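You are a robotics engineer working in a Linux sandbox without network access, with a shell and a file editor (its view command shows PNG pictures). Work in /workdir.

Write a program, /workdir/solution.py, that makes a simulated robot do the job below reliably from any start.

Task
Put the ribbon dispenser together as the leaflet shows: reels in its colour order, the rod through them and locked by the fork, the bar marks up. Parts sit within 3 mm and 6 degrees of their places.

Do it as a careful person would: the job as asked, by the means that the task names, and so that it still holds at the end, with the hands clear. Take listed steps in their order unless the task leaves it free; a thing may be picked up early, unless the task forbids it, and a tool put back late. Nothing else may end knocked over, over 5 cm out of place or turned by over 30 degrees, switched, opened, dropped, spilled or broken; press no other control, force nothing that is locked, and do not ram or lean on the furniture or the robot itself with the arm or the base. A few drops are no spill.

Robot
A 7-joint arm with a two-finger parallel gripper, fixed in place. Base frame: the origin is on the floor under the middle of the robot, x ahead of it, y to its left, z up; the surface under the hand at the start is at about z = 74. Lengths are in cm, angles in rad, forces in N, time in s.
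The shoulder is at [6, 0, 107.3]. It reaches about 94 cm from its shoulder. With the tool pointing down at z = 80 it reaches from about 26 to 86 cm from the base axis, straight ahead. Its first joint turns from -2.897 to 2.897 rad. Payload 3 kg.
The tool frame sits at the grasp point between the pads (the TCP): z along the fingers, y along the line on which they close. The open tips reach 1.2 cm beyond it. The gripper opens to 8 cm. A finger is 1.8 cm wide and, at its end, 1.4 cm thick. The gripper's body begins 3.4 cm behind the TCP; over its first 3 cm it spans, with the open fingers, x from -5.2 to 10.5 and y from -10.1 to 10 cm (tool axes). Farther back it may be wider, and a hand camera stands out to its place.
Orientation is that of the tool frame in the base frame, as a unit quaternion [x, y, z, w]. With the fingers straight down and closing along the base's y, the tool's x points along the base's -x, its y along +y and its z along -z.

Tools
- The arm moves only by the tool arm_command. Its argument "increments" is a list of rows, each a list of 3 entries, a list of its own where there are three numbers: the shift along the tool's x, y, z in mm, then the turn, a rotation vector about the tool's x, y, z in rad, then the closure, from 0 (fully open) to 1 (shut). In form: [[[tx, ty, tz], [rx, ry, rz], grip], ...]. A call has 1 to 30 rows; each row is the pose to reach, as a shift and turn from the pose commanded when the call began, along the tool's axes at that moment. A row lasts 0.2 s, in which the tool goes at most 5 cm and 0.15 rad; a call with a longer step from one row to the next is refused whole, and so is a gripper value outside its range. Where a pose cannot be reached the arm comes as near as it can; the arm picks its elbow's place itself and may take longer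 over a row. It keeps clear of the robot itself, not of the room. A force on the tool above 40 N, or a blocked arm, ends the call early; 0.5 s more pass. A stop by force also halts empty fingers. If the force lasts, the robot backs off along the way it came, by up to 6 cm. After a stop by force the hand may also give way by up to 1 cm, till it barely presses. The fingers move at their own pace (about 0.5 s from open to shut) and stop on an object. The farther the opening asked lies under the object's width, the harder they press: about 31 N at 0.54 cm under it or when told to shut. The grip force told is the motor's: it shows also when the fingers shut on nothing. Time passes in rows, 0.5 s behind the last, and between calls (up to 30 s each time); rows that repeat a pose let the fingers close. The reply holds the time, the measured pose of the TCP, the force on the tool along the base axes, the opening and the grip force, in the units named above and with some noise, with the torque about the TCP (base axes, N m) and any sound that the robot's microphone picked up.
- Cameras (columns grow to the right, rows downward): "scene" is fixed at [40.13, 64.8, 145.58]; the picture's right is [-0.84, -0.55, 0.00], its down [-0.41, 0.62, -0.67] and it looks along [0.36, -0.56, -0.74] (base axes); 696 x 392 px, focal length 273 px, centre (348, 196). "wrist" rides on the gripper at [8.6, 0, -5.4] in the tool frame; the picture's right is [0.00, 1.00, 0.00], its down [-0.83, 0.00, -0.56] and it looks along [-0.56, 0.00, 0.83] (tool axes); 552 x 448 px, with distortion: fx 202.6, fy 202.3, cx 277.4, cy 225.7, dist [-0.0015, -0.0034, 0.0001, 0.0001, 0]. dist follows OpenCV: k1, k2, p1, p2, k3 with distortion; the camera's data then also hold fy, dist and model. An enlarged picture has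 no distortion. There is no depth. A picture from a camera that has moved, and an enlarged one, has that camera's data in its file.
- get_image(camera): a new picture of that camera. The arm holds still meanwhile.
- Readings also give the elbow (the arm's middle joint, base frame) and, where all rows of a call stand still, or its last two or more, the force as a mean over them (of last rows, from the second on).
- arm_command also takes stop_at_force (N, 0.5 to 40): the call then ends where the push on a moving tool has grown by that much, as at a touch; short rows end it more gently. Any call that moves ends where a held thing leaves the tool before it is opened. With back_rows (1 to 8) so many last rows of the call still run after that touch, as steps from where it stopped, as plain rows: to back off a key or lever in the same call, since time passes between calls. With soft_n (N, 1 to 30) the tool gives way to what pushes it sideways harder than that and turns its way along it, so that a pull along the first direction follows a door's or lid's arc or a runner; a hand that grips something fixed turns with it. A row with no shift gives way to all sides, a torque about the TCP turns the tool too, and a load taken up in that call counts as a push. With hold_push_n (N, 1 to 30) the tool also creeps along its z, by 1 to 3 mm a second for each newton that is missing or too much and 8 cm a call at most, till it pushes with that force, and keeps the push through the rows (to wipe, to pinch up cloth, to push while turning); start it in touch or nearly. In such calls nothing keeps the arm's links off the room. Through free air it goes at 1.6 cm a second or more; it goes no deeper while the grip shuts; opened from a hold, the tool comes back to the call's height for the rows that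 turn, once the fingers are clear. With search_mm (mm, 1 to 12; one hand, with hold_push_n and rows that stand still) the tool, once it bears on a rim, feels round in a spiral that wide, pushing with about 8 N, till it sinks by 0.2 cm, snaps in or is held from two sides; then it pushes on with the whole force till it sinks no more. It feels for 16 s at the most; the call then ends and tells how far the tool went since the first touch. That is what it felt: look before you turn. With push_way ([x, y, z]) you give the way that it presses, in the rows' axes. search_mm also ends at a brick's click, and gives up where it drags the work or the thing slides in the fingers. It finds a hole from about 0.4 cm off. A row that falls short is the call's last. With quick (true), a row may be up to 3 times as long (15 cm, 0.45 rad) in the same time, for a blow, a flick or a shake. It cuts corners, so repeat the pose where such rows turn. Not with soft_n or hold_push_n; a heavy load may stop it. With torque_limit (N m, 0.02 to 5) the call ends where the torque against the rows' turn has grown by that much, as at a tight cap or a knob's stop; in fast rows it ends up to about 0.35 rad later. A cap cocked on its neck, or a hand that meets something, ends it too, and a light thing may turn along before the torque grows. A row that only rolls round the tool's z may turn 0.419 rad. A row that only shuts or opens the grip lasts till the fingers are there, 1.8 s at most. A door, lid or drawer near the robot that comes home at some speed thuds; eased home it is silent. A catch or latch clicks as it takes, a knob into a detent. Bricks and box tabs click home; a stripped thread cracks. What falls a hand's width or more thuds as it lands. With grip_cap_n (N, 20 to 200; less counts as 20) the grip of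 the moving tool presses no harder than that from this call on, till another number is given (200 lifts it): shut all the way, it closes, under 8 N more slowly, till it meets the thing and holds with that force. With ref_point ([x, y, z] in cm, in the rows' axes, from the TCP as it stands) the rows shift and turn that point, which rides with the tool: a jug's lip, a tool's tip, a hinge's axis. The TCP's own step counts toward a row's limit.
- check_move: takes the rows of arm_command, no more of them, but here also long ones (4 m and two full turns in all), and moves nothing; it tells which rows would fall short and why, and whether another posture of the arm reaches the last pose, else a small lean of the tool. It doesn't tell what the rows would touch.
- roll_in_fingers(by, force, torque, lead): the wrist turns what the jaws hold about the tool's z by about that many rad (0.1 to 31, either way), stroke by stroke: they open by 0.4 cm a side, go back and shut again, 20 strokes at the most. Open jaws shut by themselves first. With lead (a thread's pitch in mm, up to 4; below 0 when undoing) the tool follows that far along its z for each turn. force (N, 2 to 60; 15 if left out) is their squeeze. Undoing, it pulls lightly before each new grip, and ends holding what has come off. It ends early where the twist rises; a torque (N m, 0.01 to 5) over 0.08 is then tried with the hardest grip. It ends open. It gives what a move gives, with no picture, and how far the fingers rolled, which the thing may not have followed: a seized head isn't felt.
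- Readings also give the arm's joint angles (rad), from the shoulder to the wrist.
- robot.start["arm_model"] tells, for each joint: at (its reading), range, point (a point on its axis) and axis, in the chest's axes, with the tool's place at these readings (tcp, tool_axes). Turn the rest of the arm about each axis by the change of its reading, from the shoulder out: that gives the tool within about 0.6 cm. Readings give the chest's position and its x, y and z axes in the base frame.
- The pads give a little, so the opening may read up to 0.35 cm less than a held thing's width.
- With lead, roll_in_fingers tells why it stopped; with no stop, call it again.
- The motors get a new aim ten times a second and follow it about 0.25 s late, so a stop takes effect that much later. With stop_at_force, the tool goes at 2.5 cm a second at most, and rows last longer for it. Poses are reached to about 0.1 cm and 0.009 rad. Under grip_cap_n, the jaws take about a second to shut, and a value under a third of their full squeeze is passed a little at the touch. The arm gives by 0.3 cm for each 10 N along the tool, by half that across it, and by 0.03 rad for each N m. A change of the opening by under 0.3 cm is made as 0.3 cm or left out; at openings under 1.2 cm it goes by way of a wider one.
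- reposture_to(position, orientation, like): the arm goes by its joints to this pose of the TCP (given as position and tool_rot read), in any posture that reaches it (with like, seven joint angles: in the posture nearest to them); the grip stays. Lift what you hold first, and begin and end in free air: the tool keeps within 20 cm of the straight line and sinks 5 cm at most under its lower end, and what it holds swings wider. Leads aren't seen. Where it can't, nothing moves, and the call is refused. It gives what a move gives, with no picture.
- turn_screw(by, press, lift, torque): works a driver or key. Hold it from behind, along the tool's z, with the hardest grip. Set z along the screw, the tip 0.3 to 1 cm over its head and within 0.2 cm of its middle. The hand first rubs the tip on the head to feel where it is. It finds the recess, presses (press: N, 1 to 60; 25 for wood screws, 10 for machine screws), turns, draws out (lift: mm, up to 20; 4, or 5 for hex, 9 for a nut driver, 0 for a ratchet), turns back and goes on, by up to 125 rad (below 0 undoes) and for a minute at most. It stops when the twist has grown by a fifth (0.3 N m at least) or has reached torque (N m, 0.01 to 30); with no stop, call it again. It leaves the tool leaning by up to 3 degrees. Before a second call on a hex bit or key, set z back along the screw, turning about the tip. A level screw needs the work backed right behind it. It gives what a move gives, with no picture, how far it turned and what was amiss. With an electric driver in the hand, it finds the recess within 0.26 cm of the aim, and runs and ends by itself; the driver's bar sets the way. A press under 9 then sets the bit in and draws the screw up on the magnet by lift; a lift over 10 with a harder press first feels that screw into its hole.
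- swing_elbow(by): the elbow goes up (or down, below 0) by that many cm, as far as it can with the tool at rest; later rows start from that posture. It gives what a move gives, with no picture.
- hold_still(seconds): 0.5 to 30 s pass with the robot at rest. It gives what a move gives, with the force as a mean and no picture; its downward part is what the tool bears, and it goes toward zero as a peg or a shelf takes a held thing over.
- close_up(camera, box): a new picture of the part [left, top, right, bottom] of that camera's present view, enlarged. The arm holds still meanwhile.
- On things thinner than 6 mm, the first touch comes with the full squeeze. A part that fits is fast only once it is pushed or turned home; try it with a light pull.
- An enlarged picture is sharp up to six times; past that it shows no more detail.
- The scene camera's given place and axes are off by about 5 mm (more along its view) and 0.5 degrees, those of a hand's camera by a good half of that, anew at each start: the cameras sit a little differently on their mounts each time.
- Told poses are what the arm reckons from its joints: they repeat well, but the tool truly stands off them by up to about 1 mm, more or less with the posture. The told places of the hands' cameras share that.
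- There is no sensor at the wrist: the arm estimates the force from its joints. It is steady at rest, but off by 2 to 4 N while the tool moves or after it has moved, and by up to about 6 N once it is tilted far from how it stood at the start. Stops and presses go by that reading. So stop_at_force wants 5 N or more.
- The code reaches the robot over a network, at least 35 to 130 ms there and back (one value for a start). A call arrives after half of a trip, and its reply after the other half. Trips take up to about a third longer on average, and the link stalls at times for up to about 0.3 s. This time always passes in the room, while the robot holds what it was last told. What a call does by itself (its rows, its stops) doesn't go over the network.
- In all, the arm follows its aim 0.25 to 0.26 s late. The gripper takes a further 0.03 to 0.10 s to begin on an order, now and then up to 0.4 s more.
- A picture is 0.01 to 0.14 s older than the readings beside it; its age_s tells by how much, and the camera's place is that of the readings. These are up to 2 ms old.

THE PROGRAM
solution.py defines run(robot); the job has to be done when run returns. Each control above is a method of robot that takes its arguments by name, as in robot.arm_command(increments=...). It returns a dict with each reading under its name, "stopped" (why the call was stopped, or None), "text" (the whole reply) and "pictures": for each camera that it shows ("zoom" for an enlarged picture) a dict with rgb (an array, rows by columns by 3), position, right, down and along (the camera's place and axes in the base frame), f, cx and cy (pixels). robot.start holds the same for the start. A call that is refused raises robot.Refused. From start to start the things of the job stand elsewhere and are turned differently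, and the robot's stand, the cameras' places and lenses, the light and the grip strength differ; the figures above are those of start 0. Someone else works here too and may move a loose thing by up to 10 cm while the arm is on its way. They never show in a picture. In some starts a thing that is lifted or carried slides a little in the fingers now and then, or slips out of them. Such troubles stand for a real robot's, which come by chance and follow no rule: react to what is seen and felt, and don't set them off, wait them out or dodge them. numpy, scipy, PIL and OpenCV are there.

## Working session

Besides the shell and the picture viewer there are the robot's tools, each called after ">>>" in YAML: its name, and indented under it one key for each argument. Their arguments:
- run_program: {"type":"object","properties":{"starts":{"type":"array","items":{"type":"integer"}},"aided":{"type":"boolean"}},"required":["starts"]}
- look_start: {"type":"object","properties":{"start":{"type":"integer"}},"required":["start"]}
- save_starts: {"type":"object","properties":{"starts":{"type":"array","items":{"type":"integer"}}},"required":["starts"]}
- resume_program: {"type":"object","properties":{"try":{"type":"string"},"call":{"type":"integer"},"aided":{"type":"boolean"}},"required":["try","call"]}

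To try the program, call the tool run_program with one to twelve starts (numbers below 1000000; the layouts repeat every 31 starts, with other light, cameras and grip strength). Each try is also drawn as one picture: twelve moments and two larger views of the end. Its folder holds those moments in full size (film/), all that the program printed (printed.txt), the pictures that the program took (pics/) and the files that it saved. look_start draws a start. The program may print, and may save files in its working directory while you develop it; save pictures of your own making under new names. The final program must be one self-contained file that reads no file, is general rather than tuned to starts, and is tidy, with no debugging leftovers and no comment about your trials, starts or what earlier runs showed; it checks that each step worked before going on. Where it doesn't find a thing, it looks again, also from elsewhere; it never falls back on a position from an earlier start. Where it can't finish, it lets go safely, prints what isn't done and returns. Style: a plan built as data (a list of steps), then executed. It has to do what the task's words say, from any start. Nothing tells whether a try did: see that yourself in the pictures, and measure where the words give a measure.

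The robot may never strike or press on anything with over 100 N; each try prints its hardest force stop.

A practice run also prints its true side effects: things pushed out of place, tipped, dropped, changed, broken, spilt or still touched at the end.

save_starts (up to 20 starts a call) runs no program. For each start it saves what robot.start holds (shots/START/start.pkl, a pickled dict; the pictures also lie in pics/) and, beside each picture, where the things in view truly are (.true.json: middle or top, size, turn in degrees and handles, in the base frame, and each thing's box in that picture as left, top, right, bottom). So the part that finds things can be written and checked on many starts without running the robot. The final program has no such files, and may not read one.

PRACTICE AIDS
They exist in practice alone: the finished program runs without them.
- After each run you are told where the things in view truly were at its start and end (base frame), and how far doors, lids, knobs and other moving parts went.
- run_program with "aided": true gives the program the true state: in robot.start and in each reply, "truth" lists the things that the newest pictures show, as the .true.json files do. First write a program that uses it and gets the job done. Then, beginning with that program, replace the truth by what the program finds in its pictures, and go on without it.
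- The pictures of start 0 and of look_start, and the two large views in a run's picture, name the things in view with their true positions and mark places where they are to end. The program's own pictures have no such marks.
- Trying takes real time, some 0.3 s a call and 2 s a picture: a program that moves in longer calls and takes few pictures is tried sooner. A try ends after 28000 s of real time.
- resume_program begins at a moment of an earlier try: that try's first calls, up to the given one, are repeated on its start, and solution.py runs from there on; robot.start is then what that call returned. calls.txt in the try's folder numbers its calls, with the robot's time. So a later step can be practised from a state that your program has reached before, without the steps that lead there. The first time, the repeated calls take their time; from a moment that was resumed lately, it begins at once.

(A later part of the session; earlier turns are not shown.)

>>> run_program:
  starts: [33,34,36,39,40,49,32,11,12,13,14,15]
  aided: true

```text
start 33: the program ran to its end; ended at 1288 s after 664 calls; force stops 1, the hardest at 40 N; side effects: none; picture: runs/021_start33/film.png
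truly, at the start (base frame, cm): ribbon dispenser middle [48.0, 46.5, 77.2], turned 40.0 degrees; ribbon reel middle [30.2, 57.8, 77.2], turned -45.0 degrees; ribbon reel middle [41.1, 60.5, 77.2], turned -45.0 degrees; ribbon reel middle [26.7, 74.2, 75.1], turned 1.0 degrees; ribbon reel middle [19.6, 67.6, 75.1], turned -89.0 degrees; ribbon reel middle [37.0, 64.6, 77.2], turned -45.0 degrees; reel divider middle [72.2, 39.7, 76.8], turned -47.0 degrees; reel divider middle [74.6, 37.1, 76.8], turned -47.0 degrees; reel divider middle [77.0, 34.6, 76.8], turned -47.0 degrees; reel divider middle [79.4, 32.0, 76.8], turned -47.0 degrees; reel rod middle [72.2, 24.1, 76.8], turned -47.0 degrees; locking fork middle [80.4, 21.5, 75.2], turned -15.0 degrees; measuring bar middle [59.3, 21.5, 74.7], turned -18.0 degrees; purple ribbon reel middle [34.3, 53.7, 77.2], turned -45.0 degrees
truly, at the end (base frame, cm): ribbon dispenser middle [42.7, 38.1, 77.2], turned 63.0 degrees; ribbon reel middle [38.9, 33.1, 78.0], turned -118.0 degrees; ribbon reel middle [40.5, 36.2, 78.0], turned -117.0 degrees; ribbon reel middle [42.1, 39.3, 78.0], turned 63.0 degrees; ribbon reel middle [43.6, 42.2, 78.0], turned -117.0 degrees; ribbon reel middle [45.2, 45.2, 78.0], turned -117.0 degrees; reel divider middle [39.7, 34.6, 77.4], turned 63.0 degrees; reel divider middle [41.3, 37.6, 77.4], turned -117.0 degrees; reel divider middle [42.8, 40.7, 77.4], turned 63.0 degrees; reel divider middle [44.3, 43.7, 77.4], turned 63.0 degrees; reel rod middle [42.3, 39.6, 78.0], turned 63.0 degrees; locking fork middle [37.7, 30.8, 79.6], turned -118.0 degrees; measuring bar middle [47.0, 36.6, 76.1], turned 62.0 degrees; purple ribbon reel middle [34.3, 53.7, 77.2], turned -45.0 degrees
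fit the divider 2: dropped
fit the divider 3: dropped
fit the divider 4: dropped
fit the green reel: dropped
fit the rod: dropped
fit the fork: dropped
fit the bar: dropped
Done.
END div 0.02, div 0.05, div 0.05, div 0.05, red 0.05, pin 0.09, yel 0.17, gre 0.04, blu 0.08, rod 0.07, for 0.08, bar 0.02
calls 661 pictures 170 robot s 1288 real s 1712

start 34: the program ran to its end; ended at 1515 s after 810 calls; force stops 4, the hardest at 40 N; side effects: none; picture: runs/021_start34/film.png
truly, at the start (base frame, cm): ribbon dispenser middle [62.3, 14.5, 77.2], turned 50.0 degrees; ribbon reel middle [57.2, 39.5, 77.2], turned -90.0 degrees; ribbon reel middle [66.8, 33.7, 77.2], turned -90.0 degrees; ribbon reel middle [66.8, 45.3, 77.2], turned -90.0 degrees; ribbon reel middle [68.7, 54.5, 75.1], turned 96.0 degrees; ribbon reel middle [66.8, 39.5, 77.2], turned -90.0 degrees; reel divider middle [76.8, -3.4, 76.8], turned -92.0 degrees; reel divider middle [76.7, -6.9, 76.8], turned -92.0 degrees; reel divider middle [76.6, -10.4, 76.8], turned -92.0 degrees; reel divider middle [76.5, -13.9, 76.8], turned -92.0 degrees; reel rod middle [67.1, -28.2, 74.9], turned 165.0 degrees; locking fork middle [70.4, -12.6, 75.2], turned 76.0 degrees; measuring bar middle [50.3, -10.3, 74.7], turned -17.0 degrees; parts board middle [72.3, -13.8, 75.6], turned -92.0 degrees
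truly, at the end (base frame, cm): ribbon dispenser middle [64.7, 19.4, 77.2], turned 50.0 degrees; ribbon reel middle [57.1, 40.1, 77.2], turned -88.0 degrees; ribbon reel middle [66.9, 34.6, 77.2], turned -88.0 degrees; ribbon reel middle [66.5, 46.2, 77.2], turned -88.0 degrees; ribbon reel middle [68.7, 54.5, 75.1], turned 96.0 degrees; ribbon reel middle [66.7, 40.5, 77.2], turned -88.0 degrees; reel divider middle [61.0, 16.7, 77.4], turned -130.0 degrees; reel divider middle [76.7, -6.9, 76.8], turned -92.0 degrees; reel divider middle [76.6, -10.4, 76.8], turned -92.0 degrees; reel divider middle [76.5, -13.9, 76.8], turned -92.0 degrees; reel rod middle [67.1, -28.2, 74.9], turned 165.0 degrees; locking fork middle [70.4, -12.6, 75.2], turned 76.0 degrees; measuring bar middle [50.3, -10.3, 74.7], turned -17.0 degrees; purple ribbon reel middle [57.3, 34.3, 77.2], turned -88.0 degrees
fit the divider 1: dropped
fit the divider 1: the divider 1 is caught
fit the divider 1: the divider 1 is no longer where it was
fit the divider 1: the fingers didn't close on the divider 1
fit the divider 1: the divider 1 is caught
fit the divider 1: the divider 1 is no longer where it was
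fit the divider 1: the fingers didn't close on the divider 1
fit the divider 1: the divider 1 is no longer where it was
fit the divider 1: the divider 1 is caught
solution.py:652: RuntimeWarning: invalid value encountered in arccos
  np.degrees(np.arccos(min(cosine, 1))))
Not done: fit the divider 1; fit the divider 2; fit the divider 3; fit the divider 4; fit the red reel; fit the pink reel; fit the yellow reel; fit the green reel; fit the blue reel; make room for the rod; fit the rod; fit the fork; fit the bar; centre the red reel; centre the pink reel; centre the yellow reel; centre the green reel; centre the blue reel
END div 0.04, div 3.37, div 6.77, div 10.17, red 19.14, pin 17.05, yel 14.30, gre 11.47, blu 9.04, rod 49.28, for 29.00, bar 32.85
calls 808 pictures 193 robot s 1514 real s 1829

start 36: the program ran to its end; ended at 1509 s after 788 calls; force stops 0; side effects: none; picture: runs/021_start36/film.png
truly, at the start (base frame, cm): ribbon dispenser middle [38.8, 47.9, 77.2], turned -122.0 degrees; ribbon reel middle [23.1, 64.8, 77.2], turned -45.0 degrees; ribbon reel middle [34.0, 67.5, 77.2], turned -45.0 degrees; ribbon reel middle [21.0, 82.9, 75.1], turned -81.0 degrees; ribbon reel middle [12.8, 74.5, 75.1], turned -101.0 degrees; ribbon reel middle [29.9, 71.6, 77.2], turned -45.0 degrees; reel divider middle [66.2, 47.8, 76.8], turned -44.0 degrees; reel divider middle [68.7, 45.4, 76.8], turned -44.0 degrees; reel divider middle [71.3, 42.9, 76.8], turned -44.0 degrees; reel divider middle [73.8, 40.5, 76.8], turned -44.0 degrees; reel rod middle [66.9, 32.3, 76.8], turned -44.0 degrees; locking fork middle [78.0, 27.8, 75.2], turned -54.0 degrees; measuring bar middle [59.5, 21.9, 74.7], turned -7.0 degrees; purple ribbon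 reel middle [27.2, 60.7, 77.2], turned -45.0 degrees; reel tray middle [26.5, 68.2, 74.8], turned -45.0 degrees
truly, at the end (base frame, cm): ribbon dispenser middle [41.4, 51.9, 77.2], turned -121.0 degrees; ribbon reel middle [45.4, 56.7, 78.0], turned -121.0 degrees; ribbon reel middle [43.8, 53.8, 78.1], turned 60.0 degrees; ribbon reel middle [41.9, 50.7, 78.1], turned 59.0 degrees; ribbon reel middle [40.2, 47.9, 78.1], turned 59.0 degrees; ribbon reel middle [38.5, 45.0, 78.0], turned 59.0 degrees; reel divider middle [44.5, 55.2, 77.4], turned -120.0 degrees; reel divider middle [42.8, 52.3, 77.4], turned -120.0 degrees; reel divider middle [41.2, 49.3, 77.4], turned -121.0 degrees; reel divider middle [39.4, 46.4, 77.4], turned 59.0 degrees; reel rod middle [41.7, 50.3, 78.0], turned -121.0 degrees; locking fork middle [46.8, 58.9, 79.6], turned 61.0 degrees; measuring bar middle [37.2, 53.6, 76.1], turned -121.0 degrees; purple ribbon reel middle [27.2, 60.8, 77.2], turned -44.0 degrees
fit the divider 2: dropped
fit the divider 2: the divider 2 has slipped out of the fingers
fit the divider 3: the divider 3 has slipped out of the fingers
fit the divider 4: dropped
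fit the divider 4: the divider 4 has slipped out of the fingers
fit the red reel: dropped
fit the pink reel: dropped
fit the yellow reel: the yellow reel has slid in the fingers
fit the green reel: dropped
fit the rod: dropped
fit the fork: dropped
fit the bar: the bar has slipped out of the fingers
fit the bar: dropped
Done.
END div 0.12, div 0.07, div 0.10, div 0.06, red 0.11, pin 0.12, yel 0.17, gre 0.09, blu 0.03, rod 0.13, for 0.04, bar 0.10
calls 785 pictures 192 robot s 1509 real s 1841

start 39: the program ran to its end; ended at 151 s after 75 calls; force stops 0; side effects: none; picture: runs/021_start39/film.png
truly, at the start (base frame, cm): ribbon dispenser middle [55.6, 5.9, 77.2], turned -19.0 degrees; ribbon reel middle [55.2, 30.8, 77.2], turned -106.0 degrees; ribbon reel middle [62.7, 22.6, 77.2], turned -106.0 degrees; ribbon reel middle [66.0, 33.7, 77.2], turned -106.0 degrees; ribbon reel middle [62.3, 40.7, 75.4], turned 74.0 degrees; ribbon reel middle [64.4, 28.1, 77.2], turned -106.0 degrees; reel divider middle [75.7, -13.0, 76.8], turned -90.0 degrees; reel divider middle [75.7, -16.5, 76.8], turned -90.0 degrees; reel divider middle [75.7, -20.0, 76.8], turned -90.0 degrees; reel divider middle [75.7, -23.5, 76.8], turned -90.0 degrees; reel rod middle [63.0, -29.3, 75.1], turned -100.0 degrees; locking fork middle [75.7, -28.0, 77.4], turned -90.0 degrees; measuring bar middle [53.1, -21.7, 74.7], turned 39.0 degrees
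truly, at the end (base frame, cm): ribbon dispenser middle [55.6, 5.9, 77.2], turned -19.0 degrees; ribbon reel middle [55.2, 30.8, 77.2], turned -106.0 degrees; ribbon reel middle [62.7, 22.6, 77.2], turned -106.0 degrees; ribbon reel middle [66.0, 33.7, 77.2], turned -106.0 degrees; ribbon reel middle [62.3, 40.7, 75.4], turned 74.0 degrees; ribbon reel middle [64.4, 28.1, 77.2], turned -106.0 degrees; reel divider middle [75.7, -13.0, 76.8], turned -90.0 degrees; reel divider middle [75.7, -16.5, 76.8], turned -90.0 degrees; reel divider middle [75.7, -20.0, 76.8], turned -90.0 degrees; reel divider middle [75.7, -23.5, 76.8], turned -90.0 degrees; reel rod middle [63.0, -29.3, 75.1], turned -100.0 degrees; locking fork middle [75.7, -28.0, 77.4], turned -90.0 degrees; measuring bar middle [53.1, -21.7, 74.7], turned 39.0 degrees; purple ribbon reel middle [53.5, 25.3, 77.2], turned -106.0 degrees
read the leaflet: not enough values to unpack (expected 2, got 0)
Not done: read the leaflet; put the dispenser together
Traceback (most recent call last):
  File "solution.py", line 2533, in run
    if fr[:3,0]@W['dispenser'].pose[:3,0]<0: fr=shift(*D['centre'])@turn('z',D['yaw']+180)@shift(*-DISPENSER.shape.centre)
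                ~~~~~~~~~~~~~~~~~~~^^^^^^
TypeError: 'NoneType' object is not subscriptable

calls 73 pictures 36 robot s 151 real s 397

start 40: the program ran to its end; ended at 1892 s after 998 calls; force stops 0; side effects: none; picture: runs/021_start40/film.png
truly, at the start (base frame, cm): ribbon dispenser middle [42.9, 49.4, 77.2], turned 44.0 degrees; ribbon reel middle [26.7, 61.3, 77.2], turned -45.0 degrees; ribbon reel middle [37.5, 64.0, 77.2], turned -45.0 degrees; ribbon reel middle [22.1, 75.5, 75.1], turned 76.0 degrees; ribbon reel middle [17.0, 68.5, 75.4], turned 135.0 degrees; ribbon reel middle [33.4, 68.1, 77.2], turned -45.0 degrees; reel divider middle [68.9, 42.1, 76.8], turned -43.0 degrees; reel divider middle [71.4, 39.7, 76.8], turned -43.0 degrees; reel divider middle [74.0, 37.3, 76.8], turned -43.0 degrees; reel divider middle [76.5, 34.9, 76.8], turned -43.0 degrees; reel rod middle [69.7, 26.6, 76.8], turned -43.0 degrees; locking fork middle [76.2, 26.5, 75.2], turned -49.0 degrees; measuring bar middle [64.0, 15.0, 74.7], turned 10.0 degrees; purple ribbon reel middle [30.8, 57.2, 77.2], turned -45.0 degrees; reel tray middle [30.1, 64.7, 74.8], turned -45.0 degrees
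truly, at the end (base frame, cm): ribbon dispenser middle [34.2, 44.0, 77.2], turned 39.0 degrees; ribbon reel middle [28.8, 41.0, 78.0], turned -141.0 degrees; ribbon reel middle [31.4, 43.1, 78.0], turned 39.0 degrees; ribbon reel middle [34.0, 45.2, 78.0], turned -141.0 degrees; ribbon reel middle [36.7, 47.4, 78.0], turned -141.0 degrees; ribbon reel middle [39.3, 49.5, 78.0], turned -141.0 degrees; reel divider middle [30.1, 42.1, 77.4], turned -141.0 degrees; reel divider middle [32.8, 44.2, 77.4], turned -141.0 degrees; reel divider middle [35.4, 46.3, 77.4], turned 39.0 degrees; reel divider middle [38.0, 48.5, 77.4], turned 39.0 degrees; reel rod middle [34.5, 45.6, 78.0], turned 39.0 degrees; locking fork middle [26.7, 39.3, 79.6], turned -139.0 degrees; measuring bar middle [37.6, 40.8, 76.1], turned 39.0 degrees; purple ribbon reel middle [30.5, 57.5, 77.2], turned -45.0 degrees
fit the divider 1: dropped
fit the divider 2: dropped
fit the divider 3: dropped
fit the divider 3: the divider 3 has slipped out of the fingers
fit the divider 4: dropped
fit the divider 4: the divider 4 has slipped out of the fingers
fit the pink reel: dropped
fit the yellow reel: dropped
fit the green reel: dropped
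fit the green reel: the green reel has slid in the fingers
fit the rod: dropped
fit the rod: the dispenser is no longer where it was
fit the fork: dropped
fit the bar: dropped
Done.
END div 0.10, div 0.12, div 0.06, div 0.07, red 0.09, pin 0.04, yel 0.03, gre 0.06, blu 0.02, rod 0.15, for 0.01, bar 0.09
calls 995 pictures 251 robot s 1892 real s 2214

start 49: the program ran to its end; ended at 1615 s after 809 calls; force stops 0; side effects: none; picture: runs/021_start49/film.png
truly, at the start (base frame, cm): ribbon dispenser middle [49.0, 39.6, 77.2], turned -126.0 degrees; ribbon reel middle [30.2, 57.8, 77.2], turned -45.0 degrees; ribbon reel middle [41.1, 60.5, 77.2], turned -45.0 degrees; ribbon reel middle [26.1, 75.1, 75.1], turned 89.0 degrees; ribbon reel middle [17.5, 65.5, 75.1], turned -160.0 degrees; ribbon reel middle [37.0, 64.6, 77.2], turned -45.0 degrees; reel divider middle [73.3, 40.8, 76.8], turned -45.0 degrees; reel divider middle [75.8, 38.3, 76.8], turned -45.0 degrees; reel divider middle [78.3, 35.8, 76.8], turned -45.0 degrees; reel divider middle [80.8, 33.4, 76.8], turned -45.0 degrees; reel rod middle [73.7, 25.3, 76.8], turned -45.0 degrees; locking fork middle [80.8, 23.3, 75.2], turned 73.0 degrees; measuring bar middle [65.5, 14.7, 74.7], turned 69.0 degrees; purple ribbon reel middle [34.3, 53.7, 77.2], turned -45.0 degrees; reel tray middle [33.6, 61.2, 74.8], turned -45.0 degrees
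truly, at the end (base frame, cm): ribbon dispenser middle [51.9, 42.5, 77.2], turned -120.0 degrees; ribbon reel middle [55.9, 47.3, 78.0], turned 60.0 degrees; ribbon reel middle [54.2, 44.3, 78.0], turned -120.0 degrees; ribbon reel middle [52.5, 41.5, 78.1], turned 59.0 degrees; ribbon reel middle [50.8, 38.5, 78.0], turned 59.0 degrees; ribbon reel middle [49.0, 35.5, 78.0], turned 59.0 degrees; reel divider middle [55.1, 45.8, 77.4], turned 60.0 degrees; reel divider middle [53.3, 42.9, 77.4], turned 60.0 degrees; reel divider middle [51.6, 40.0, 77.4], turned 60.0 degrees; reel divider middle [49.8, 37.0, 77.4], turned 60.0 degrees; reel rod middle [52.2, 40.9, 78.0], turned -120.0 degrees; locking fork middle [57.3, 49.5, 79.6], turned -120.0 degrees; measuring bar middle [47.7, 44.3, 76.1], turned 59.0 degrees; purple ribbon reel middle [34.3, 53.7, 77.2], turned -45.0 degrees
fit the divider 1: dropped
fit the divider 2: dropped
fit the divider 2: the divider 2 has slipped out of the fingers
fit the divider 3: dropped
fit the pink reel: dropped
fit the rod: dropped
fit the rod: the rod has slid in the fingers
fit the rod: the dispenser is no longer where it was
fit the fork: dropped
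fit the fork: the fork has slipped out of the fingers
fit the bar: dropped
Done.
END div 0.06, div 0.06, div 0.08, div 0.16, red 0.03, pin 0.07, yel 0.11, gre 0.03, blu 0.12, rod 0.15, for 0.11, bar 0.08
calls 805 pictures 201 robot s 1615 real s 1962

start 32: the program ran to its end; ended at 1396 s after 715 calls; force stops 0; side effects: none; picture: runs/021_start32/film.png
truly, at the start (base frame, cm): ribbon dispenser middle [58.9, 15.9, 77.2], turned -87.0 degrees; ribbon reel middle [62.2, 39.5, 77.2], turned -90.0 degrees; ribbon reel middle [71.8, 33.7, 77.2], turned -90.0 degrees; ribbon reel middle [71.1, 53.5, 75.1], turned -89.0 degrees; ribbon reel middle [58.7, 54.5, 75.1], turned -77.0 degrees; ribbon reel middle [71.8, 39.5, 77.2], turned -90.0 degrees; reel divider middle [80.4, -4.9, 76.8], turned -89.0 degrees; reel divider middle [80.4, -8.4, 76.8], turned -89.0 degrees; reel divider middle [80.5, -11.9, 76.8], turned -89.0 degrees; reel divider middle [80.5, -15.4, 76.8], turned -89.0 degrees; reel rod middle [69.8, -16.4, 76.8], turned -89.0 degrees; locking fork middle [74.6, -24.7, 75.2], turned 92.0 degrees; measuring bar middle [56.3, -9.7, 74.7], turned 153.0 degrees; purple ribbon reel middle [62.2, 33.7, 77.2], turned -90.0 degrees
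truly, at the end (base frame, cm): ribbon dispenser middle [58.9, 15.9, 77.2], turned -88.0 degrees; ribbon reel middle [59.8, 22.1, 78.0], turned 92.0 degrees; ribbon reel middle [59.9, 18.7, 78.0], turned -88.0 degrees; ribbon reel middle [60.0, 15.3, 78.1], turned 92.0 degrees; ribbon reel middle [60.2, 11.9, 78.1], turned -88.0 degrees; ribbon reel middle [60.3, 8.5, 78.0], turned -88.0 degrees; reel divider middle [59.9, 20.4, 77.4], turned -88.0 degrees; reel divider middle [60.0, 17.0, 77.4], turned 93.0 degrees; reel divider middle [60.2, 13.6, 77.4], turned -87.0 degrees; reel divider middle [60.3, 10.2, 77.4], turned 92.0 degrees; reel rod middle [60.0, 14.7, 78.0], turned -87.0 degrees; locking fork middle [59.6, 24.7, 79.6], turned -88.0 degrees; measuring bar middle [54.5, 15.1, 76.1], turned -87.0 degrees; purple ribbon reel middle [62.2, 33.7, 77.2], turned -90.0 degrees
fit the divider 1: dropped
fit the divider 2: dropped
fit the divider 3: dropped
fit the divider 4: dropped
fit the rod: dropped
fit the bar: dropped
Done.
END div 0.09, div 0.07, div 0.16, div 0.14, red 0.06, pin 0.04, yel 0.08, gre 0.13, blu 0.08, rod 0.15, for 0.06, bar 0.11
calls 713 pictures 174 robot s 1396 real s 1737

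start 11: the program ran to its end; ended at 1271 s after 666 calls; force stops 0; side effects: none; picture: runs/021_start11/film.png
truly, at the start (base frame, cm): ribbon dispenser middle [46.6, 49.5, 77.2], turned 73.0 degrees; ribbon reel middle [20.9, 67.4, 77.2], turned -72.0 degrees; ribbon reel middle [31.8, 64.9, 77.2], turned -72.0 degrees; ribbon reel middle [28.3, 75.9, 77.2], turned -72.0 degrees; ribbon reel middle [19.1, 73.0, 77.2], turned -72.0 degrees; ribbon reel middle [30.0, 70.4, 77.2], turned -72.0 degrees; reel divider middle [66.3, 47.9, 76.8], turned -45.0 degrees; reel divider middle [68.7, 45.4, 76.8], turned -45.0 degrees; reel divider middle [71.2, 42.9, 76.8], turned -45.0 degrees; reel divider middle [73.7, 40.4, 76.8], turned -45.0 degrees; reel rod middle [79.1, 25.8, 74.9], turned -134.0 degrees; locking fork middle [71.8, 34.0, 75.2], turned 147.0 degrees; measuring bar middle [60.0, 19.5, 74.7], turned -141.0 degrees; purple ribbon reel middle [22.7, 61.9, 77.2], turned -72.0 degrees
truly, at the end (base frame, cm): ribbon dispenser middle [44.6, 39.5, 77.2], turned 84.0 degrees; ribbon reel middle [42.8, 33.5, 78.0], turned -96.0 degrees; ribbon reel middle [43.2, 36.9, 78.1], turned -96.0 degrees; ribbon reel middle [43.5, 40.3, 78.0], turned 84.0 degrees; ribbon reel middle [43.9, 43.7, 78.0], turned -96.0 degrees; ribbon reel middle [44.3, 47.0, 78.1], turned 84.0 degrees; reel divider middle [43.0, 35.2, 77.4], turned -95.0 degrees; reel divider middle [43.4, 38.6, 77.4], turned -96.0 degrees; reel divider middle [43.8, 42.0, 77.4], turned -96.0 degrees; reel divider middle [44.1, 45.4, 77.4], turned 84.0 degrees; reel rod middle [43.5, 40.9, 78.0], turned 84.0 degrees; locking fork middle [42.5, 30.9, 79.6], turned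 -96.0 degrees; measuring bar middle [49.1, 39.7, 76.1], turned 84.0 degrees; purple ribbon reel middle [22.8, 62.0, 77.2], turned -72.0 degrees
fit the divider 1: dropped
fit the divider 1: the divider 1 has slid in the fingers
fit the divider 2: dropped
fit the divider 3: dropped
fit the pink reel: dropped
fit the pink reel: the pink reel has slid in the fingers
fit the yellow reel: dropped
fit the yellow reel: the yellow reel has slid in the fingers
fit the fork: dropped
fit the bar: dropped
Done.
END div 0.08, div 0.06, div 0.08, div 0.10, red 0.10, pin 0.11, yel 0.13, gre 0.11, blu 0.08, rod 0.26, for 0.12, bar 0.09
calls 664 pictures 173 robot s 1271 real s 1700

start 12: the program ran to its end; ended at 1413 s after 737 calls; force stops 0; side effects: none; picture: runs/021_start12/film.png
truly, at the start (base frame, cm): ribbon dispenser middle [54.0, 5.3, 77.2], turned -62.0 degrees; ribbon reel middle [57.2, 29.5, 77.2], turned -90.0 degrees; ribbon reel middle [69.4, 5.3, 75.1], turned 48.0 degrees; ribbon reel middle [65.7, 41.3, 75.4], turned 90.0 degrees; ribbon reel middle [60.1, 43.4, 75.1], turned -121.0 degrees; ribbon reel middle [66.8, 29.5, 77.2], turned -90.0 degrees; reel divider middle [74.2, -14.8, 76.8], turned -85.0 degrees; reel divider middle [74.5, -18.3, 76.8], turned -85.0 degrees; reel divider middle [74.8, -21.8, 76.8], turned -85.0 degrees; reel divider middle [75.1, -25.3, 76.8], turned -85.0 degrees; reel rod middle [64.5, -27.1, 76.8], turned -85.0 degrees; locking fork middle [75.5, -29.8, 77.4], turned -85.0 degrees; measuring bar middle [53.7, -25.7, 74.7], turned 93.0 degrees; purple ribbon reel middle [57.2, 23.7, 77.2], turned -90.0 degrees; reel tray middle [62.0, 29.5, 74.8], turned -90.0 degrees
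truly, at the end (base frame, cm): ribbon dispenser middle [54.0, 5.3, 77.2], turned -62.0 degrees; ribbon reel middle [52.1, 11.2, 78.1], turned 118.0 degrees; ribbon reel middle [53.7, 8.3, 78.1], turned 118.0 degrees; ribbon reel middle [55.3, 5.3, 78.0], turned -62.0 degrees; ribbon reel middle [56.8, 2.3, 78.1], turned -62.0 degrees; ribbon reel middle [58.5, -0.7, 78.0], turned 118.0 degrees; reel divider middle [52.9, 9.8, 77.4], turned 118.0 degrees; reel divider middle [54.4, 6.8, 77.4], turned 118.0 degrees; reel divider middle [56.1, 3.8, 77.4], turned 118.0 degrees; reel divider middle [57.6, 0.7, 77.4], turned 118.0 degrees; reel rod middle [55.5, 4.8, 78.0], turned -62.0 degrees; locking fork middle [50.8, 13.5, 79.6], turned 119.0 degrees; measuring bar middle [50.3, 2.6, 76.1], turned 118.0 degrees; purple ribbon reel middle [57.2, 23.7, 77.2], turned -90.0 degrees
fit the divider 1: dropped
fit the divider 1: the divider 1 doesn't lie in the hand as it should
fit the divider 2: dropped
fit the divider 3: dropped
fit the divider 4: dropped
fit the red reel: dropped
fit the yellow reel: dropped
fit the rod: the rod has slipped out of the fingers
fit the fork: dropped
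fit the bar: the bar has slipped out of the fingers
Done.
END div 0.08, div 0.06, div 0.09, div 0.05, red 0.11, pin 0.11, yel 0.09, gre 0.10, blu 0.09, rod 0.06, for 0.05, bar 0.02
calls 734 pictures 174 robot s 1413 real s 1748

start 13: the program ran to its end; ended at 2533 s after 1240 calls; force stops 0; side effects: none; picture: runs/021_start13/film.png
truly, at the start (base frame, cm): ribbon dispenser middle [65.8, -6.4, 77.2], turned -41.0 degrees; ribbon reel middle [57.2, 19.5, 77.2], turned -90.0 degrees; ribbon reel middle [66.8, 13.7, 77.2], turned -90.0 degrees; ribbon reel middle [66.8, 25.3, 77.2], turned -90.0 degrees; ribbon reel middle [57.2, 33.3, 75.1], turned 101.0 degrees; ribbon reel middle [66.8, 19.5, 77.2], turned -90.0 degrees; reel divider middle [76.7, -24.0, 76.8], turned -94.0 degrees; reel divider middle [76.4, -27.5, 76.8], turned -94.0 degrees; reel divider middle [76.2, -31.0, 76.8], turned -94.0 degrees; reel divider middle [76.0, -34.5, 76.8], turned -94.0 degrees; reel rod middle [65.2, -34.6, 76.8], turned -94.0 degrees; locking fork middle [70.5, -48.2, 74.8], turned 86.0 degrees; measuring bar middle [50.8, -36.9, 74.7], turned -88.0 degrees; purple ribbon reel middle [57.2, 13.7, 77.2], turned -90.0 degrees; reel tray middle [62.0, 19.5, 74.8], turned -90.0 degrees
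truly, at the end (base frame, cm): ribbon dispenser middle [73.5, -3.0, 77.2], turned -91.0 degrees; ribbon reel middle [74.7, 3.2, 78.0], turned -91.0 degrees; ribbon reel middle [74.6, -0.3, 78.0], turned -91.0 degrees; ribbon reel middle [74.6, -3.7, 78.0], turned 89.0 degrees; ribbon reel middle [74.5, -7.2, 78.0], turned 89.0 degrees; ribbon reel middle [74.5, -10.5, 78.0], turned -91.0 degrees; reel divider middle [74.7, 1.4, 77.4], turned -91.0 degrees; reel divider middle [74.7, -2.0, 77.4], turned -91.0 degrees; reel divider middle [74.5, -8.8, 77.4], turned 89.0 degrees; reel divider middle [74.6, -5.4, 77.4], turned -91.0 degrees; reel rod middle [74.5, -4.2, 78.0], turned -91.0 degrees; locking fork middle [38.2, -38.2, 74.6], turned -60.0 degrees; measuring bar middle [50.8, -36.9, 74.7], turned -88.0 degrees; purple ribbon reel middle [57.2, 13.7, 77.2], turned -90.0 degrees; reel tray middle [62.0, 19.5, 74.8], turned -90.0 degrees
fit the divider 1: dropped
fit the divider 2: dropped
fit the divider 3: dropped
fit the divider 4: dropped
fit the red reel: dropped
fit the rod: dropped
fit the fork: the fork is no longer where it was
fit the fork: the fork is no longer where it was
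fit the fork: the fork is no longer where it was
Not done: fit the fork; fit the bar; centre the red reel; centre the pink reel; centre the yellow reel; centre the green reel; centre the blue reel
END div 0.08, div 0.13, div 0.09, div 0.07, red 0.06, pin 0.06, yel 0.08, gre 0.16, blu 0.09, rod 0.10, for 57.36, bar 38.00
calls 1236 pictures 331 robot s 2533 real s 2632

start 14: the program ran to its end; ended at 1202 s after 663 calls; force stops 0; side effects: none; picture: runs/021_start14/film.png
truly, at the start (base frame, cm): ribbon dispenser middle [44.0, 50.8, 77.2], turned -172.0 degrees; ribbon reel middle [23.1, 64.8, 77.2], turned -45.0 degrees; ribbon reel middle [34.0, 67.5, 77.2], turned -45.0 degrees; ribbon reel middle [25.8, 75.7, 77.2], turned -45.0 degrees; ribbon reel middle [17.7, 79.9, 75.1], turned 18.0 degrees; ribbon reel middle [29.9, 71.6, 77.2], turned -45.0 degrees; reel divider middle [67.7, 47.0, 76.8], turned -50.0 degrees; reel divider middle [69.9, 44.3, 76.8], turned -50.0 degrees; reel divider middle [72.2, 41.6, 76.8], turned -50.0 degrees; reel divider middle [74.4, 39.0, 76.8], turned -50.0 degrees; reel rod middle [66.7, 31.5, 76.8], turned -50.0 degrees; locking fork middle [75.5, 31.2, 76.2], turned -138.0 degrees; measuring bar middle [57.9, 22.1, 74.7], turned -26.0 degrees; parts board middle [71.2, 36.3, 75.6], turned -50.0 degrees; purple ribbon reel middle [27.2, 60.7, 77.2], turned -45.0 degrees
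truly, at the end (base frame, cm): ribbon dispenser middle [44.0, 50.8, 77.2], turned -172.0 degrees; ribbon reel middle [50.3, 50.6, 78.0], turned 8.0 degrees; ribbon reel middle [47.0, 50.1, 78.0], turned -172.0 degrees; ribbon reel middle [43.6, 49.6, 78.1], turned 8.0 degrees; ribbon reel middle [40.3, 49.1, 78.0], turned -172.0 degrees; ribbon reel middle [37.0, 48.6, 78.0], turned 8.0 degrees; reel divider middle [48.7, 50.4, 77.4], turned -172.0 degrees; reel divider middle [45.3, 49.8, 77.4], turned -172.0 degrees; reel divider middle [41.9, 49.4, 77.4], turned 8.0 degrees; reel divider middle [38.6, 48.9, 77.4], turned -172.0 degrees; reel rod middle [43.0, 49.5, 78.0], turned -172.0 degrees; locking fork middle [52.9, 50.9, 79.6], turned -170.0 degrees; measuring bar middle [42.8, 55.1, 76.1], turned -172.0 degrees; purple ribbon reel middle [27.2, 60.7, 77.2], turned -45.0 degrees
fit the divider 1: dropped
fit the divider 1: the divider 1 doesn't lie in the hand as it should
fit the divider 3: dropped
fit the divider 3: the divider 3 is no longer where it was
fit the divider 4: dropped
fit the pink reel: dropped
fit the yellow reel: dropped
fit the green reel: dropped
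fit the rod: dropped
fit the bar: dropped
Done.
END div 0.12, div 0.13, div 0.06, div 0.13, red 0.04, pin 0.11, yel 0.12, gre 0.16, blu 0.23, rod 0.12, for 0.09, bar 0.12
calls 661 pictures 173 robot s 1202 real s 1564

start 15: the program ran to its end; ended at 976 s after 532 calls; force stops 1, the hardest at 40 N; side effects: none; picture: runs/021_start15/film.png
truly, at the start (base frame, cm): ribbon dispenser middle [61.1, 15.6, 77.2], turned 142.0 degrees; ribbon reel middle [57.2, 39.5, 77.2], turned -90.0 degrees; ribbon reel middle [66.8, 33.7, 77.2], turned -90.0 degrees; ribbon reel middle [67.8, 53.7, 75.1], turned -106.0 degrees; ribbon reel middle [57.2, 45.3, 77.2], turned -90.0 degrees; ribbon reel middle [66.8, 39.5, 77.2], turned -90.0 degrees; reel divider middle [75.9, -4.9, 76.8], turned -92.0 degrees; reel divider middle [75.8, -8.4, 76.8], turned -92.0 degrees; reel divider middle [75.8, -11.9, 76.8], turned -92.0 degrees; reel divider middle [75.7, -15.4, 76.8], turned -92.0 degrees; reel rod middle [64.9, -15.9, 76.8], turned -92.0 degrees; locking fork middle [68.7, -27.6, 75.2], turned 178.0 degrees; measuring bar middle [50.5, -6.4, 74.7], turned -111.0 degrees; parts board middle [71.5, -15.3, 75.6], turned -92.0 degrees
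truly, at the end (base frame, cm): ribbon dispenser middle [61.1, 15.6, 77.2], turned 142.0 degrees; ribbon reel middle [65.4, 10.9, 78.0], turned -38.0 degrees; ribbon reel middle [62.6, 13.0, 78.0], turned -38.0 degrees; ribbon reel middle [60.0, 15.0, 78.1], turned 142.0 degrees; ribbon reel middle [57.2, 17.2, 78.0], turned -38.0 degrees; ribbon reel middle [54.5, 19.3, 78.0], turned -38.0 degrees; reel divider middle [64.0, 11.9, 77.4], turned -37.0 degrees; reel divider middle [61.3, 14.0, 77.4], turned 142.0 degrees; reel divider middle [58.6, 16.2, 77.4], turned -38.0 degrees; reel divider middle [55.9, 18.2, 77.4], turned 142.0 degrees; reel rod middle [59.5, 15.5, 78.0], turned 142.0 degrees; locking fork middle [67.4, 9.3, 79.6], turned 142.0 degrees; measuring bar middle [63.4, 19.5, 76.1], turned -38.0 degrees; purple ribbon reel middle [57.3, 33.7, 77.2], turned -90.0 degrees
fit the divider 4: the divider 4 has slid in the fingers
fit the green reel: dropped
fit the rod: the rod has slipped out of the fingers
fit the rod: dropped
fit the fork: dropped
fit the bar: dropped
Done.
END div 0.11, div 0.10, div 0.01, div 0.09, red 0.11, pin 0.06, yel 0.17, gre 0.08, blu 0.10, rod 0.11, for 0.07, bar 0.06
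calls 530 pictures 143 robot s 976 real s 1346
```

```bash
cd /workdir && cut -c1-170 runs/021_start39/log.txt | tr -s ' ' | head -50; grep -c CRASH runs/021_*/log.txt | grep -v ":0"
```

```text
 0 0 survey
 0 0 not located tray q0.00(e0.00)/0 in [None]
 0 0 stock, missing ['tray']
 4 7 find dispenser [55.51 6.01 77.21] err[-0.09 0.11 0.01] q0.00(e0.00)/0 [2, 4]
 12 23 calibrated [-0.13 0.17 0.39 0.29 0.05 0.28] table 73.97
 12 23 not located leaflet q0.01(e0.19)/1 in [None]
 12 23 not located red reel q0.00(e0.00)/0 in [None]
 12 23 not located yellow reel q0.00(e0.00)/0 in [None]
 12 23 not located green reel q0.00(e0.00)/0 in [None]
 12 23 not located blue reel q0.00(e0.00)/0 in [None]
 12 23 not located fork q0.00(e0.00)/0 in [None]
 12 23 stock, missing ['leaflet', 'red reel', 'yellow reel', 'green reel', 'blue reel', 'fork']
 12 23 !!! CRASH Traceback (most recent call last):
 File "solution.py", line 2480, in w
 try: r=g(s,*a,**k)
 ~^^^^^^^^^^
 File "solution.py", line 1693, in locate
 for pose, looseness, likelihood in self._candidates(thing, views):
 ~~~~~~~~~~~~~~~~^^^^^^^^^^^^^^
 File "solution.py", line 1713, in _candidates
 search = Search(thing, views, world)
 File "solution.py", line 1297, in __init__
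 self.explained, self.depths = zip(*(account_for(view, world, skip) for view in views))
 ^^^^^^^^^^^^^^^^^^^^^^^^^^^
ValueError: not enough values to unpack (expected 2, got 0)

 18 44 not located leaflet q0.00(e0.00)/0 in [14, 16, 18]
 18 44 not located red reel q0.00(e0.00)/0 in [14, 16, 18]
 18 44 not located yellow reel q0.00(e0.00)/0 in [14, 16, 18]
 18 44 not located green reel q0.00(e0.00)/0 in [14, 16, 18]
 18 44 not located blue reel q0.00(e0.00)/0 in [14, 16, 18]
 18 44 not located fork q0.00(e0.00)/0 in [14, 16, 18]
 18 44 stock, missing ['leaflet', 'red reel', 'yellow reel', 'green reel', 'blue reel', 'fork']
 18 44 !!! CRASH Traceback (most recent call last):
 File "solution.py", line 2480, in w
 try: r=g(s,*a,**k)
 ~^^^^^^^^^^
 File "solution.py", line 1693, in locate
 for pose, looseness, likelihood in self._candidates(thing, views):
 ~~~~~~~~~~~~~~~~^^^^^^^^^^^^^^
 File "solution.py", line 1713, in _candidates
 search = Search(thing, views, world)
 File "solution.py", line 1297, in __init__
 self.explained, self.depths = zip(*(account_for(view, world, skip) for view in views))
 ^^^^^^^^^^^^^^^^^^^^^^^^^^^
ValueError: not enough values to unpack (expected 2, got 0)

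 18 44 !!! CRASH Traceback (most recent call last):
 File "solution.py", line 2480, in w
 try: r=g(s,*a,**k)
runs/021_start39/log.txt:20
```

```bash
cd /workdir && cat src/50_view.py
```

```text
# --------------------------------------------------------------------------------- pictures

MOUNT = shift(8.6, 0, -5.4) @ turn("y", -34.22) @ turn("z", 90)   # the camera in the tool frame
WOOD_RGB = np.array([197.0, 158.0, 110.0])   # pictures are balanced so that the table looks so
UNKNOWN, UNSEEN = len(COLOURS), len(COLOURS) + 1

# colour: ranges of hue, saturation and value in a balanced picture
COLOUR_RULES = (
    ("pale", (0, 360), (0, 0.21), (95, 999)),
    ("black", (0, 360), (0, 0.36), (0, 62)),
    ("grey", (0, 360), (0, 0.25), (56, 95)),
    ("slate", (192, 228), (0.085, 0.27), (48, 200)),
    ("wood", (27, 38), (0.28, 0.6), (115, 999)),
    ("walnut", (12, 29), (0.26, 0.9), (15, 135)),
    ("yellow", (38, 58), (0.5, 1), (55, 999)),
    ("yellow", (41, 60), (0.25, 1), (55, 999)),
    ("green", (72, 140), (0.22, 1), (35, 999)),
    ("blue", (210, 242), (0.28, 1), (35, 999)),
    ("purple", (255, 312), (0.24, 1), (35, 999)),
    ("red", (350, 371), (0.42, 1), (40, 999)),
    ("pink", (322, 358), (0.22, 0.57), (60, 999)),
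)


def hue_saturation_value(rgb):
    return np.moveaxis(cv2.cvtColor(np.float32(rgb), cv2.COLOR_RGB2HSV), -1, 0)


def name_colours(rgb):
    """The index in COLOURS of each pixel of a balanced picture."""
    hue, saturation, value = hue_saturation_value(rgb)
    labels = np.full(hue.shape, UNKNOWN, np.uint8)
    for name, (first, last), (dull, vivid), (dark, bright) in COLOUR_RULES:
        labels[((hue - first) % 360 <= last - first) & (saturation >= dull) & (saturation <= vivid)
               & (value >= dark) & (value <= bright)] = COLOURS.index(name)
    return labels


def table_colour(rgb):
    """The colour of the wooden table top in a picture, or None if too little of it shows."""
    pixels = cv2.blur(rgb, (3, 3))[::3, ::3]
    hue, saturation, value = hue_saturation_value(pixels)
    wood = (hue > 21) & (hue < 48) & (saturation > 0.38) & (saturation < 0.7) & (value > 70)
    if wood.mean() < 0.03:
        return None
    return np.median(pixels[wood & (value > 0.75 * np.percentile(value[wood], 85))], axis=0)


def fill_hull(image, pixels, value):
    return cv2.fillConvexPoly(image, cv2.convexHull(np.int32(np.round(pixels))), value)


class View:
    """A picture from the wrist camera, free of distortion, and where it was taken from."""

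    def __init__(self, picture, camera, opening, load=()):
        self.picture, self.camera, self.opening = picture, camera, opening
        self.load = load    # the corners of what the hand holds, solid by solid, in the tool frame
        self.f, self.middle = picture["f"], np.array([picture["cx"], picture["cy"]]) - 0.5
        axes = np.c_[picture["right"], picture["down"], picture["along"]]
        self.told = make_pose(picture["position"], Rotation.from_matrix(axes).as_matrix())
        self.rgb = np.ascontiguousarray(picture["rgb"])
        if "dist" in picture:
            lens, ideal = (np.c_[np.diag([self.f, fy, 1])[:, :2], np.r_[self.middle, 1]]
                           for fy in (picture["fy"], self.f))
            maps = cv2.initUndistortRectifyMap(lens, np.array(picture["dist"], float), None, ideal,
                                               self.rgb.shape[1::-1], cv2.CV_32F)
            self.rgb = cv2.remap(self.rgb, *maps, cv2.INTER_CUBIC, borderMode=cv2.BORDER_REPLICATE)
        self.size = np.array(self.rgb.shape[1::-1])

    @property
    def eye(self):
        return shift(*-self.camera.offset) @ self.told @ self.camera.error

    @property
    def tool(self):
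        return shift(*-self.camera.offset) @ self.told @ inverse(MOUNT)

    def project(self, points):
        """The pixels of some points, and their depths."""
        local = moved(inverse(self.eye), points)
        depth = np.maximum(local[..., 2], 0.5)
        return self.middle + self.f * local[..., :2] / depth[..., None], depth

    def cover(self, mask, corners, value):
        """Paints what a convex solid covers of the picture, as far as it lies ahead."""
        depths = moved(inverse(self.eye), corners)[:, 2] - 1
        ahead, behind = corners[depths > 0, None], corners[depths <= 0]
        parts = depths[depths > 0, None] / (depths[depths > 0, None] - depths[depths <= 0])
        cut = (ahead + parts[..., None] * (behind - ahead)).reshape(-1, 3)
        if len(ahead):
            fill_hull(mask, self.project(np.vstack([ahead[:, 0], cut]))[0], value)

    @cached_property
    def rays(self):
        """Each pixel's ray in the camera's frame, of unit depth."""
        pixels = np.dstack(np.meshgrid(*map(np.arange, self.size)))
        return np.insert((pixels - self.middle) / self.f, 2, 1, axis=2)

    def ground(self, height):
        """Where each pixel's ray meets a level plane."""
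        rays = self.rays @ self.eye[:3, :3].T
        return self.eye[:3, 3] + rays * (height - self.eye[2, 3]) / rays[..., 2:].clip(None, -0.01)

    def depths(self, thing):
        """The depth at which each pixel's ray meets a thing."""
        depths, eye = np.full(self.rgb.shape[:2], np.inf), inverse(thing.pose) @ self.eye
        for solid in thing.shape.solids:
            mask = np.zeros(depths.shape, np.uint8)
            self.cover(mask, moved(thing.pose, solid.corners), 1)
            pixels, heights = np.nonzero(mask), solid.planes @ eye[:, 3]
            slopes = self.rays[pixels] @ (solid.planes[heights > 0, :3] @ eye[:3, :3]).T
            entries = (heights[heights > 0] / -slopes.clip(None, -1e-6)).max(1, initial=0)
            depths[pixels] = np.minimum(depths[pixels], entries)
        return depths

    def at(self, image, pixels, outside):
        column, row = np.moveaxis(np.round(pixels).astype(int), -1, 0)
        inside = (column >= 0) & (row >= 0) & (column < self.size[0]) & (row < self.size[1])
        return np.where(inside, image[row * inside, column * inside], outside)

    @cached_property
    def open_pixels(self):
        """Where neither the hand nor its load is in the picture."""
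        mask = np.ones(self.rgb.shape[:2], np.uint8)
        hand = [solid.corners for solid in (*finger_solids(self.opening), BODY)]
        for corners in (*hand, *self.load):
            self.cover(mask, moved(self.tool, corners), 0)
        reach = 2 * int(self.f * self.camera.doubt / 9) + 1
        return cv2.erode(mask, np.ones((reach, reach), np.uint8)) > 0

    @cached_property
    def labels(self):
        wood, cast = table_colour(self.rgb), self.camera.wood
        brightness = 1.0 if wood is None else wood[:2].sum() / cast[:2].sum()
        balanced = cv2.GaussianBlur(np.float32(self.rgb), (0, 0), 0.6) * WOOD_RGB / cast / brightness
        return np.where(self.open_pixels, name_colours(balanced), UNSEEN).astype(np.uint8)

    @cached_property
    def tones(self):
        return cv2.GaussianBlur(np.sqrt(np.float32(self.rgb) / 255), (0, 0), 0.7)

    def with_load(self):
        """The same picture, with what the hand holds left in it."""
        return View(self.picture, self.camera, self.opening)

    def colours_at(self, points):
        return self.at(self.labels, self.project(points)[0], UNSEEN)


class Camera:
    """The wrist camera, and what has been learnt of its mount and its colours."""

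    def __init__(self, robot, arm):
        self.robot, self.arm = robot, arm
        self.error = np.eye(4)       # its true pose in its told one
        self.offset = np.zeros(3)    # how far its told place is from the one the tool's gives
        self.doubt = 0.5
        picture = robot.start["pictures"]["wrist"]
        wood = table_colour(picture["rgb"])
        self.wood = WOOD_RGB if wood is None else wood
        self.offsets = []
        self.first = self._view(picture)

    def _view(self, picture):
        world = self.arm.world
        solids = world.held.shape.solids if world.held else ()
        view = View(picture, self, self.arm.opening,
                    [moved(world.grip, solid.corners) for solid in solids])
        self.offsets.append(view.told[:3, 3] - (self.arm.pose @ MOUNT)[:3, 3])
        return view

    def take(self):
        return self._view(self.robot.get_image(camera="wrist")["pictures"]["wrist"])

    def enlarge(self, points):
        """An enlarged picture of the part of the view that holds these points."""
        lens, eye = self.first, self.arm.pose @ MOUNT @ self.error
        local = moved(inverse(eye), points)
        pixels = lens.middle + lens.f * local[:, :2] / np.maximum(local[:, 2:], 0.5)
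        low, high = (corner.clip(0, lens.size) for corner in (pixels.min(0), pixels.max(0)))
        size = lens.size * np.clip(np.max((high - low + 14) / lens.size), 1 / 6, 0.9)
        corner = ((low + high - size) / 2).clip(0, lens.size - size)
        frame = [int(value) for value in (*corner, *(corner + size))]
        return self._view(self.robot.close_up(camera="wrist", box=frame)["pictures"]["zoom"])


class TableMap:
    """The table's plane seen from above: where wood shows in some picture, and where not."""
    CELL = 0.5

    def __init__(self, views, height):
        axis = np.arange(-110, 130, self.CELL)
        self.points = np.dstack([*np.meshgrid(axis, axis), np.full((len(axis),) * 2, height)])
        self.colours = np.array([view.colours_at(self.points) for view in views])
        self.seen = (self.colours != UNSEEN).any(0)
        wood = ndimage.binary_opening(self.shows("wood"), iterations=2)
        patches, count = ndimage.label(wood)
        if count == 0:
            raise Trouble("the table is not to be seen")
        self.wood = patches == 1 + np.argmax(np.bincount(patches.ravel())[1:])
        self.top = fill_hull(np.zeros(wood.shape, np.uint8), np.argwhere(self.wood)[:, ::-1], 1) > 0

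    def shows(self, colour):
        return (self.colours == COLOURS.index(colour)).any(0)

    def patches(self, points):
        """The outlines of the broad patches that some of the map's points form."""
        cells = np.round((points[:, :2] - self.points[0, 0, :2]) / self.CELL).astype(int)
        mask = np.zeros(self.seen.shape, np.uint8)
        mask[cells[:, 1], cells[:, 0]] = 1
        mask = cv2.morphologyEx(mask, cv2.MORPH_CLOSE, np.ones((3, 3), np.uint8))
        mask = cv2.morphologyEx(mask, cv2.MORPH_OPEN,
                                cv2.getStructuringElement(cv2.MORPH_ELLIPSE, (17, 17)))
        contours = cv2.findContours(mask, cv2.RETR_EXTERNAL, cv2.CHAIN_APPROX_SIMPLE)[0]
        return [self.points[0, 0, :2] + self.CELL * cv2.boxPoints(cv2.minAreaRect(contour))
                for contour in contours]

    def rectangle(self):
        """The table's frame (x away from the robot) and the top's two corners in it."""
        beyond = ndimage.binary_dilation(self.seen & ~self.top, iterations=2)
        rim = self.points[self.wood & beyond & ndimage.binary_dilation(self.seen & ~self.wood)]

        def straightness(yaw):
            along = moved(turn("z", -yaw), rim)[:, :2].T
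            counts = [np.histogram(side, np.arange(-200, 200, 0.25))[0] for side in along]
            return sum(ndimage.gaussian_filter1d(1.0 * count, 1.5).max() for count in counts)

        yaw = max(np.arange(0, 90, 0.2), key=straightness)
        frames = [turn("z", yaw + quarter) for quarter in (0, 90, 180, 270)]
        cells = self.points[self.wood]
        frame = max(frames, key=lambda each: moved(inverse(each), cells)[:, 0].min())
        return (frame, *np.percentile(moved(inverse(frame), cells)[:, :2], (0.1, 99.9), axis=0))
```

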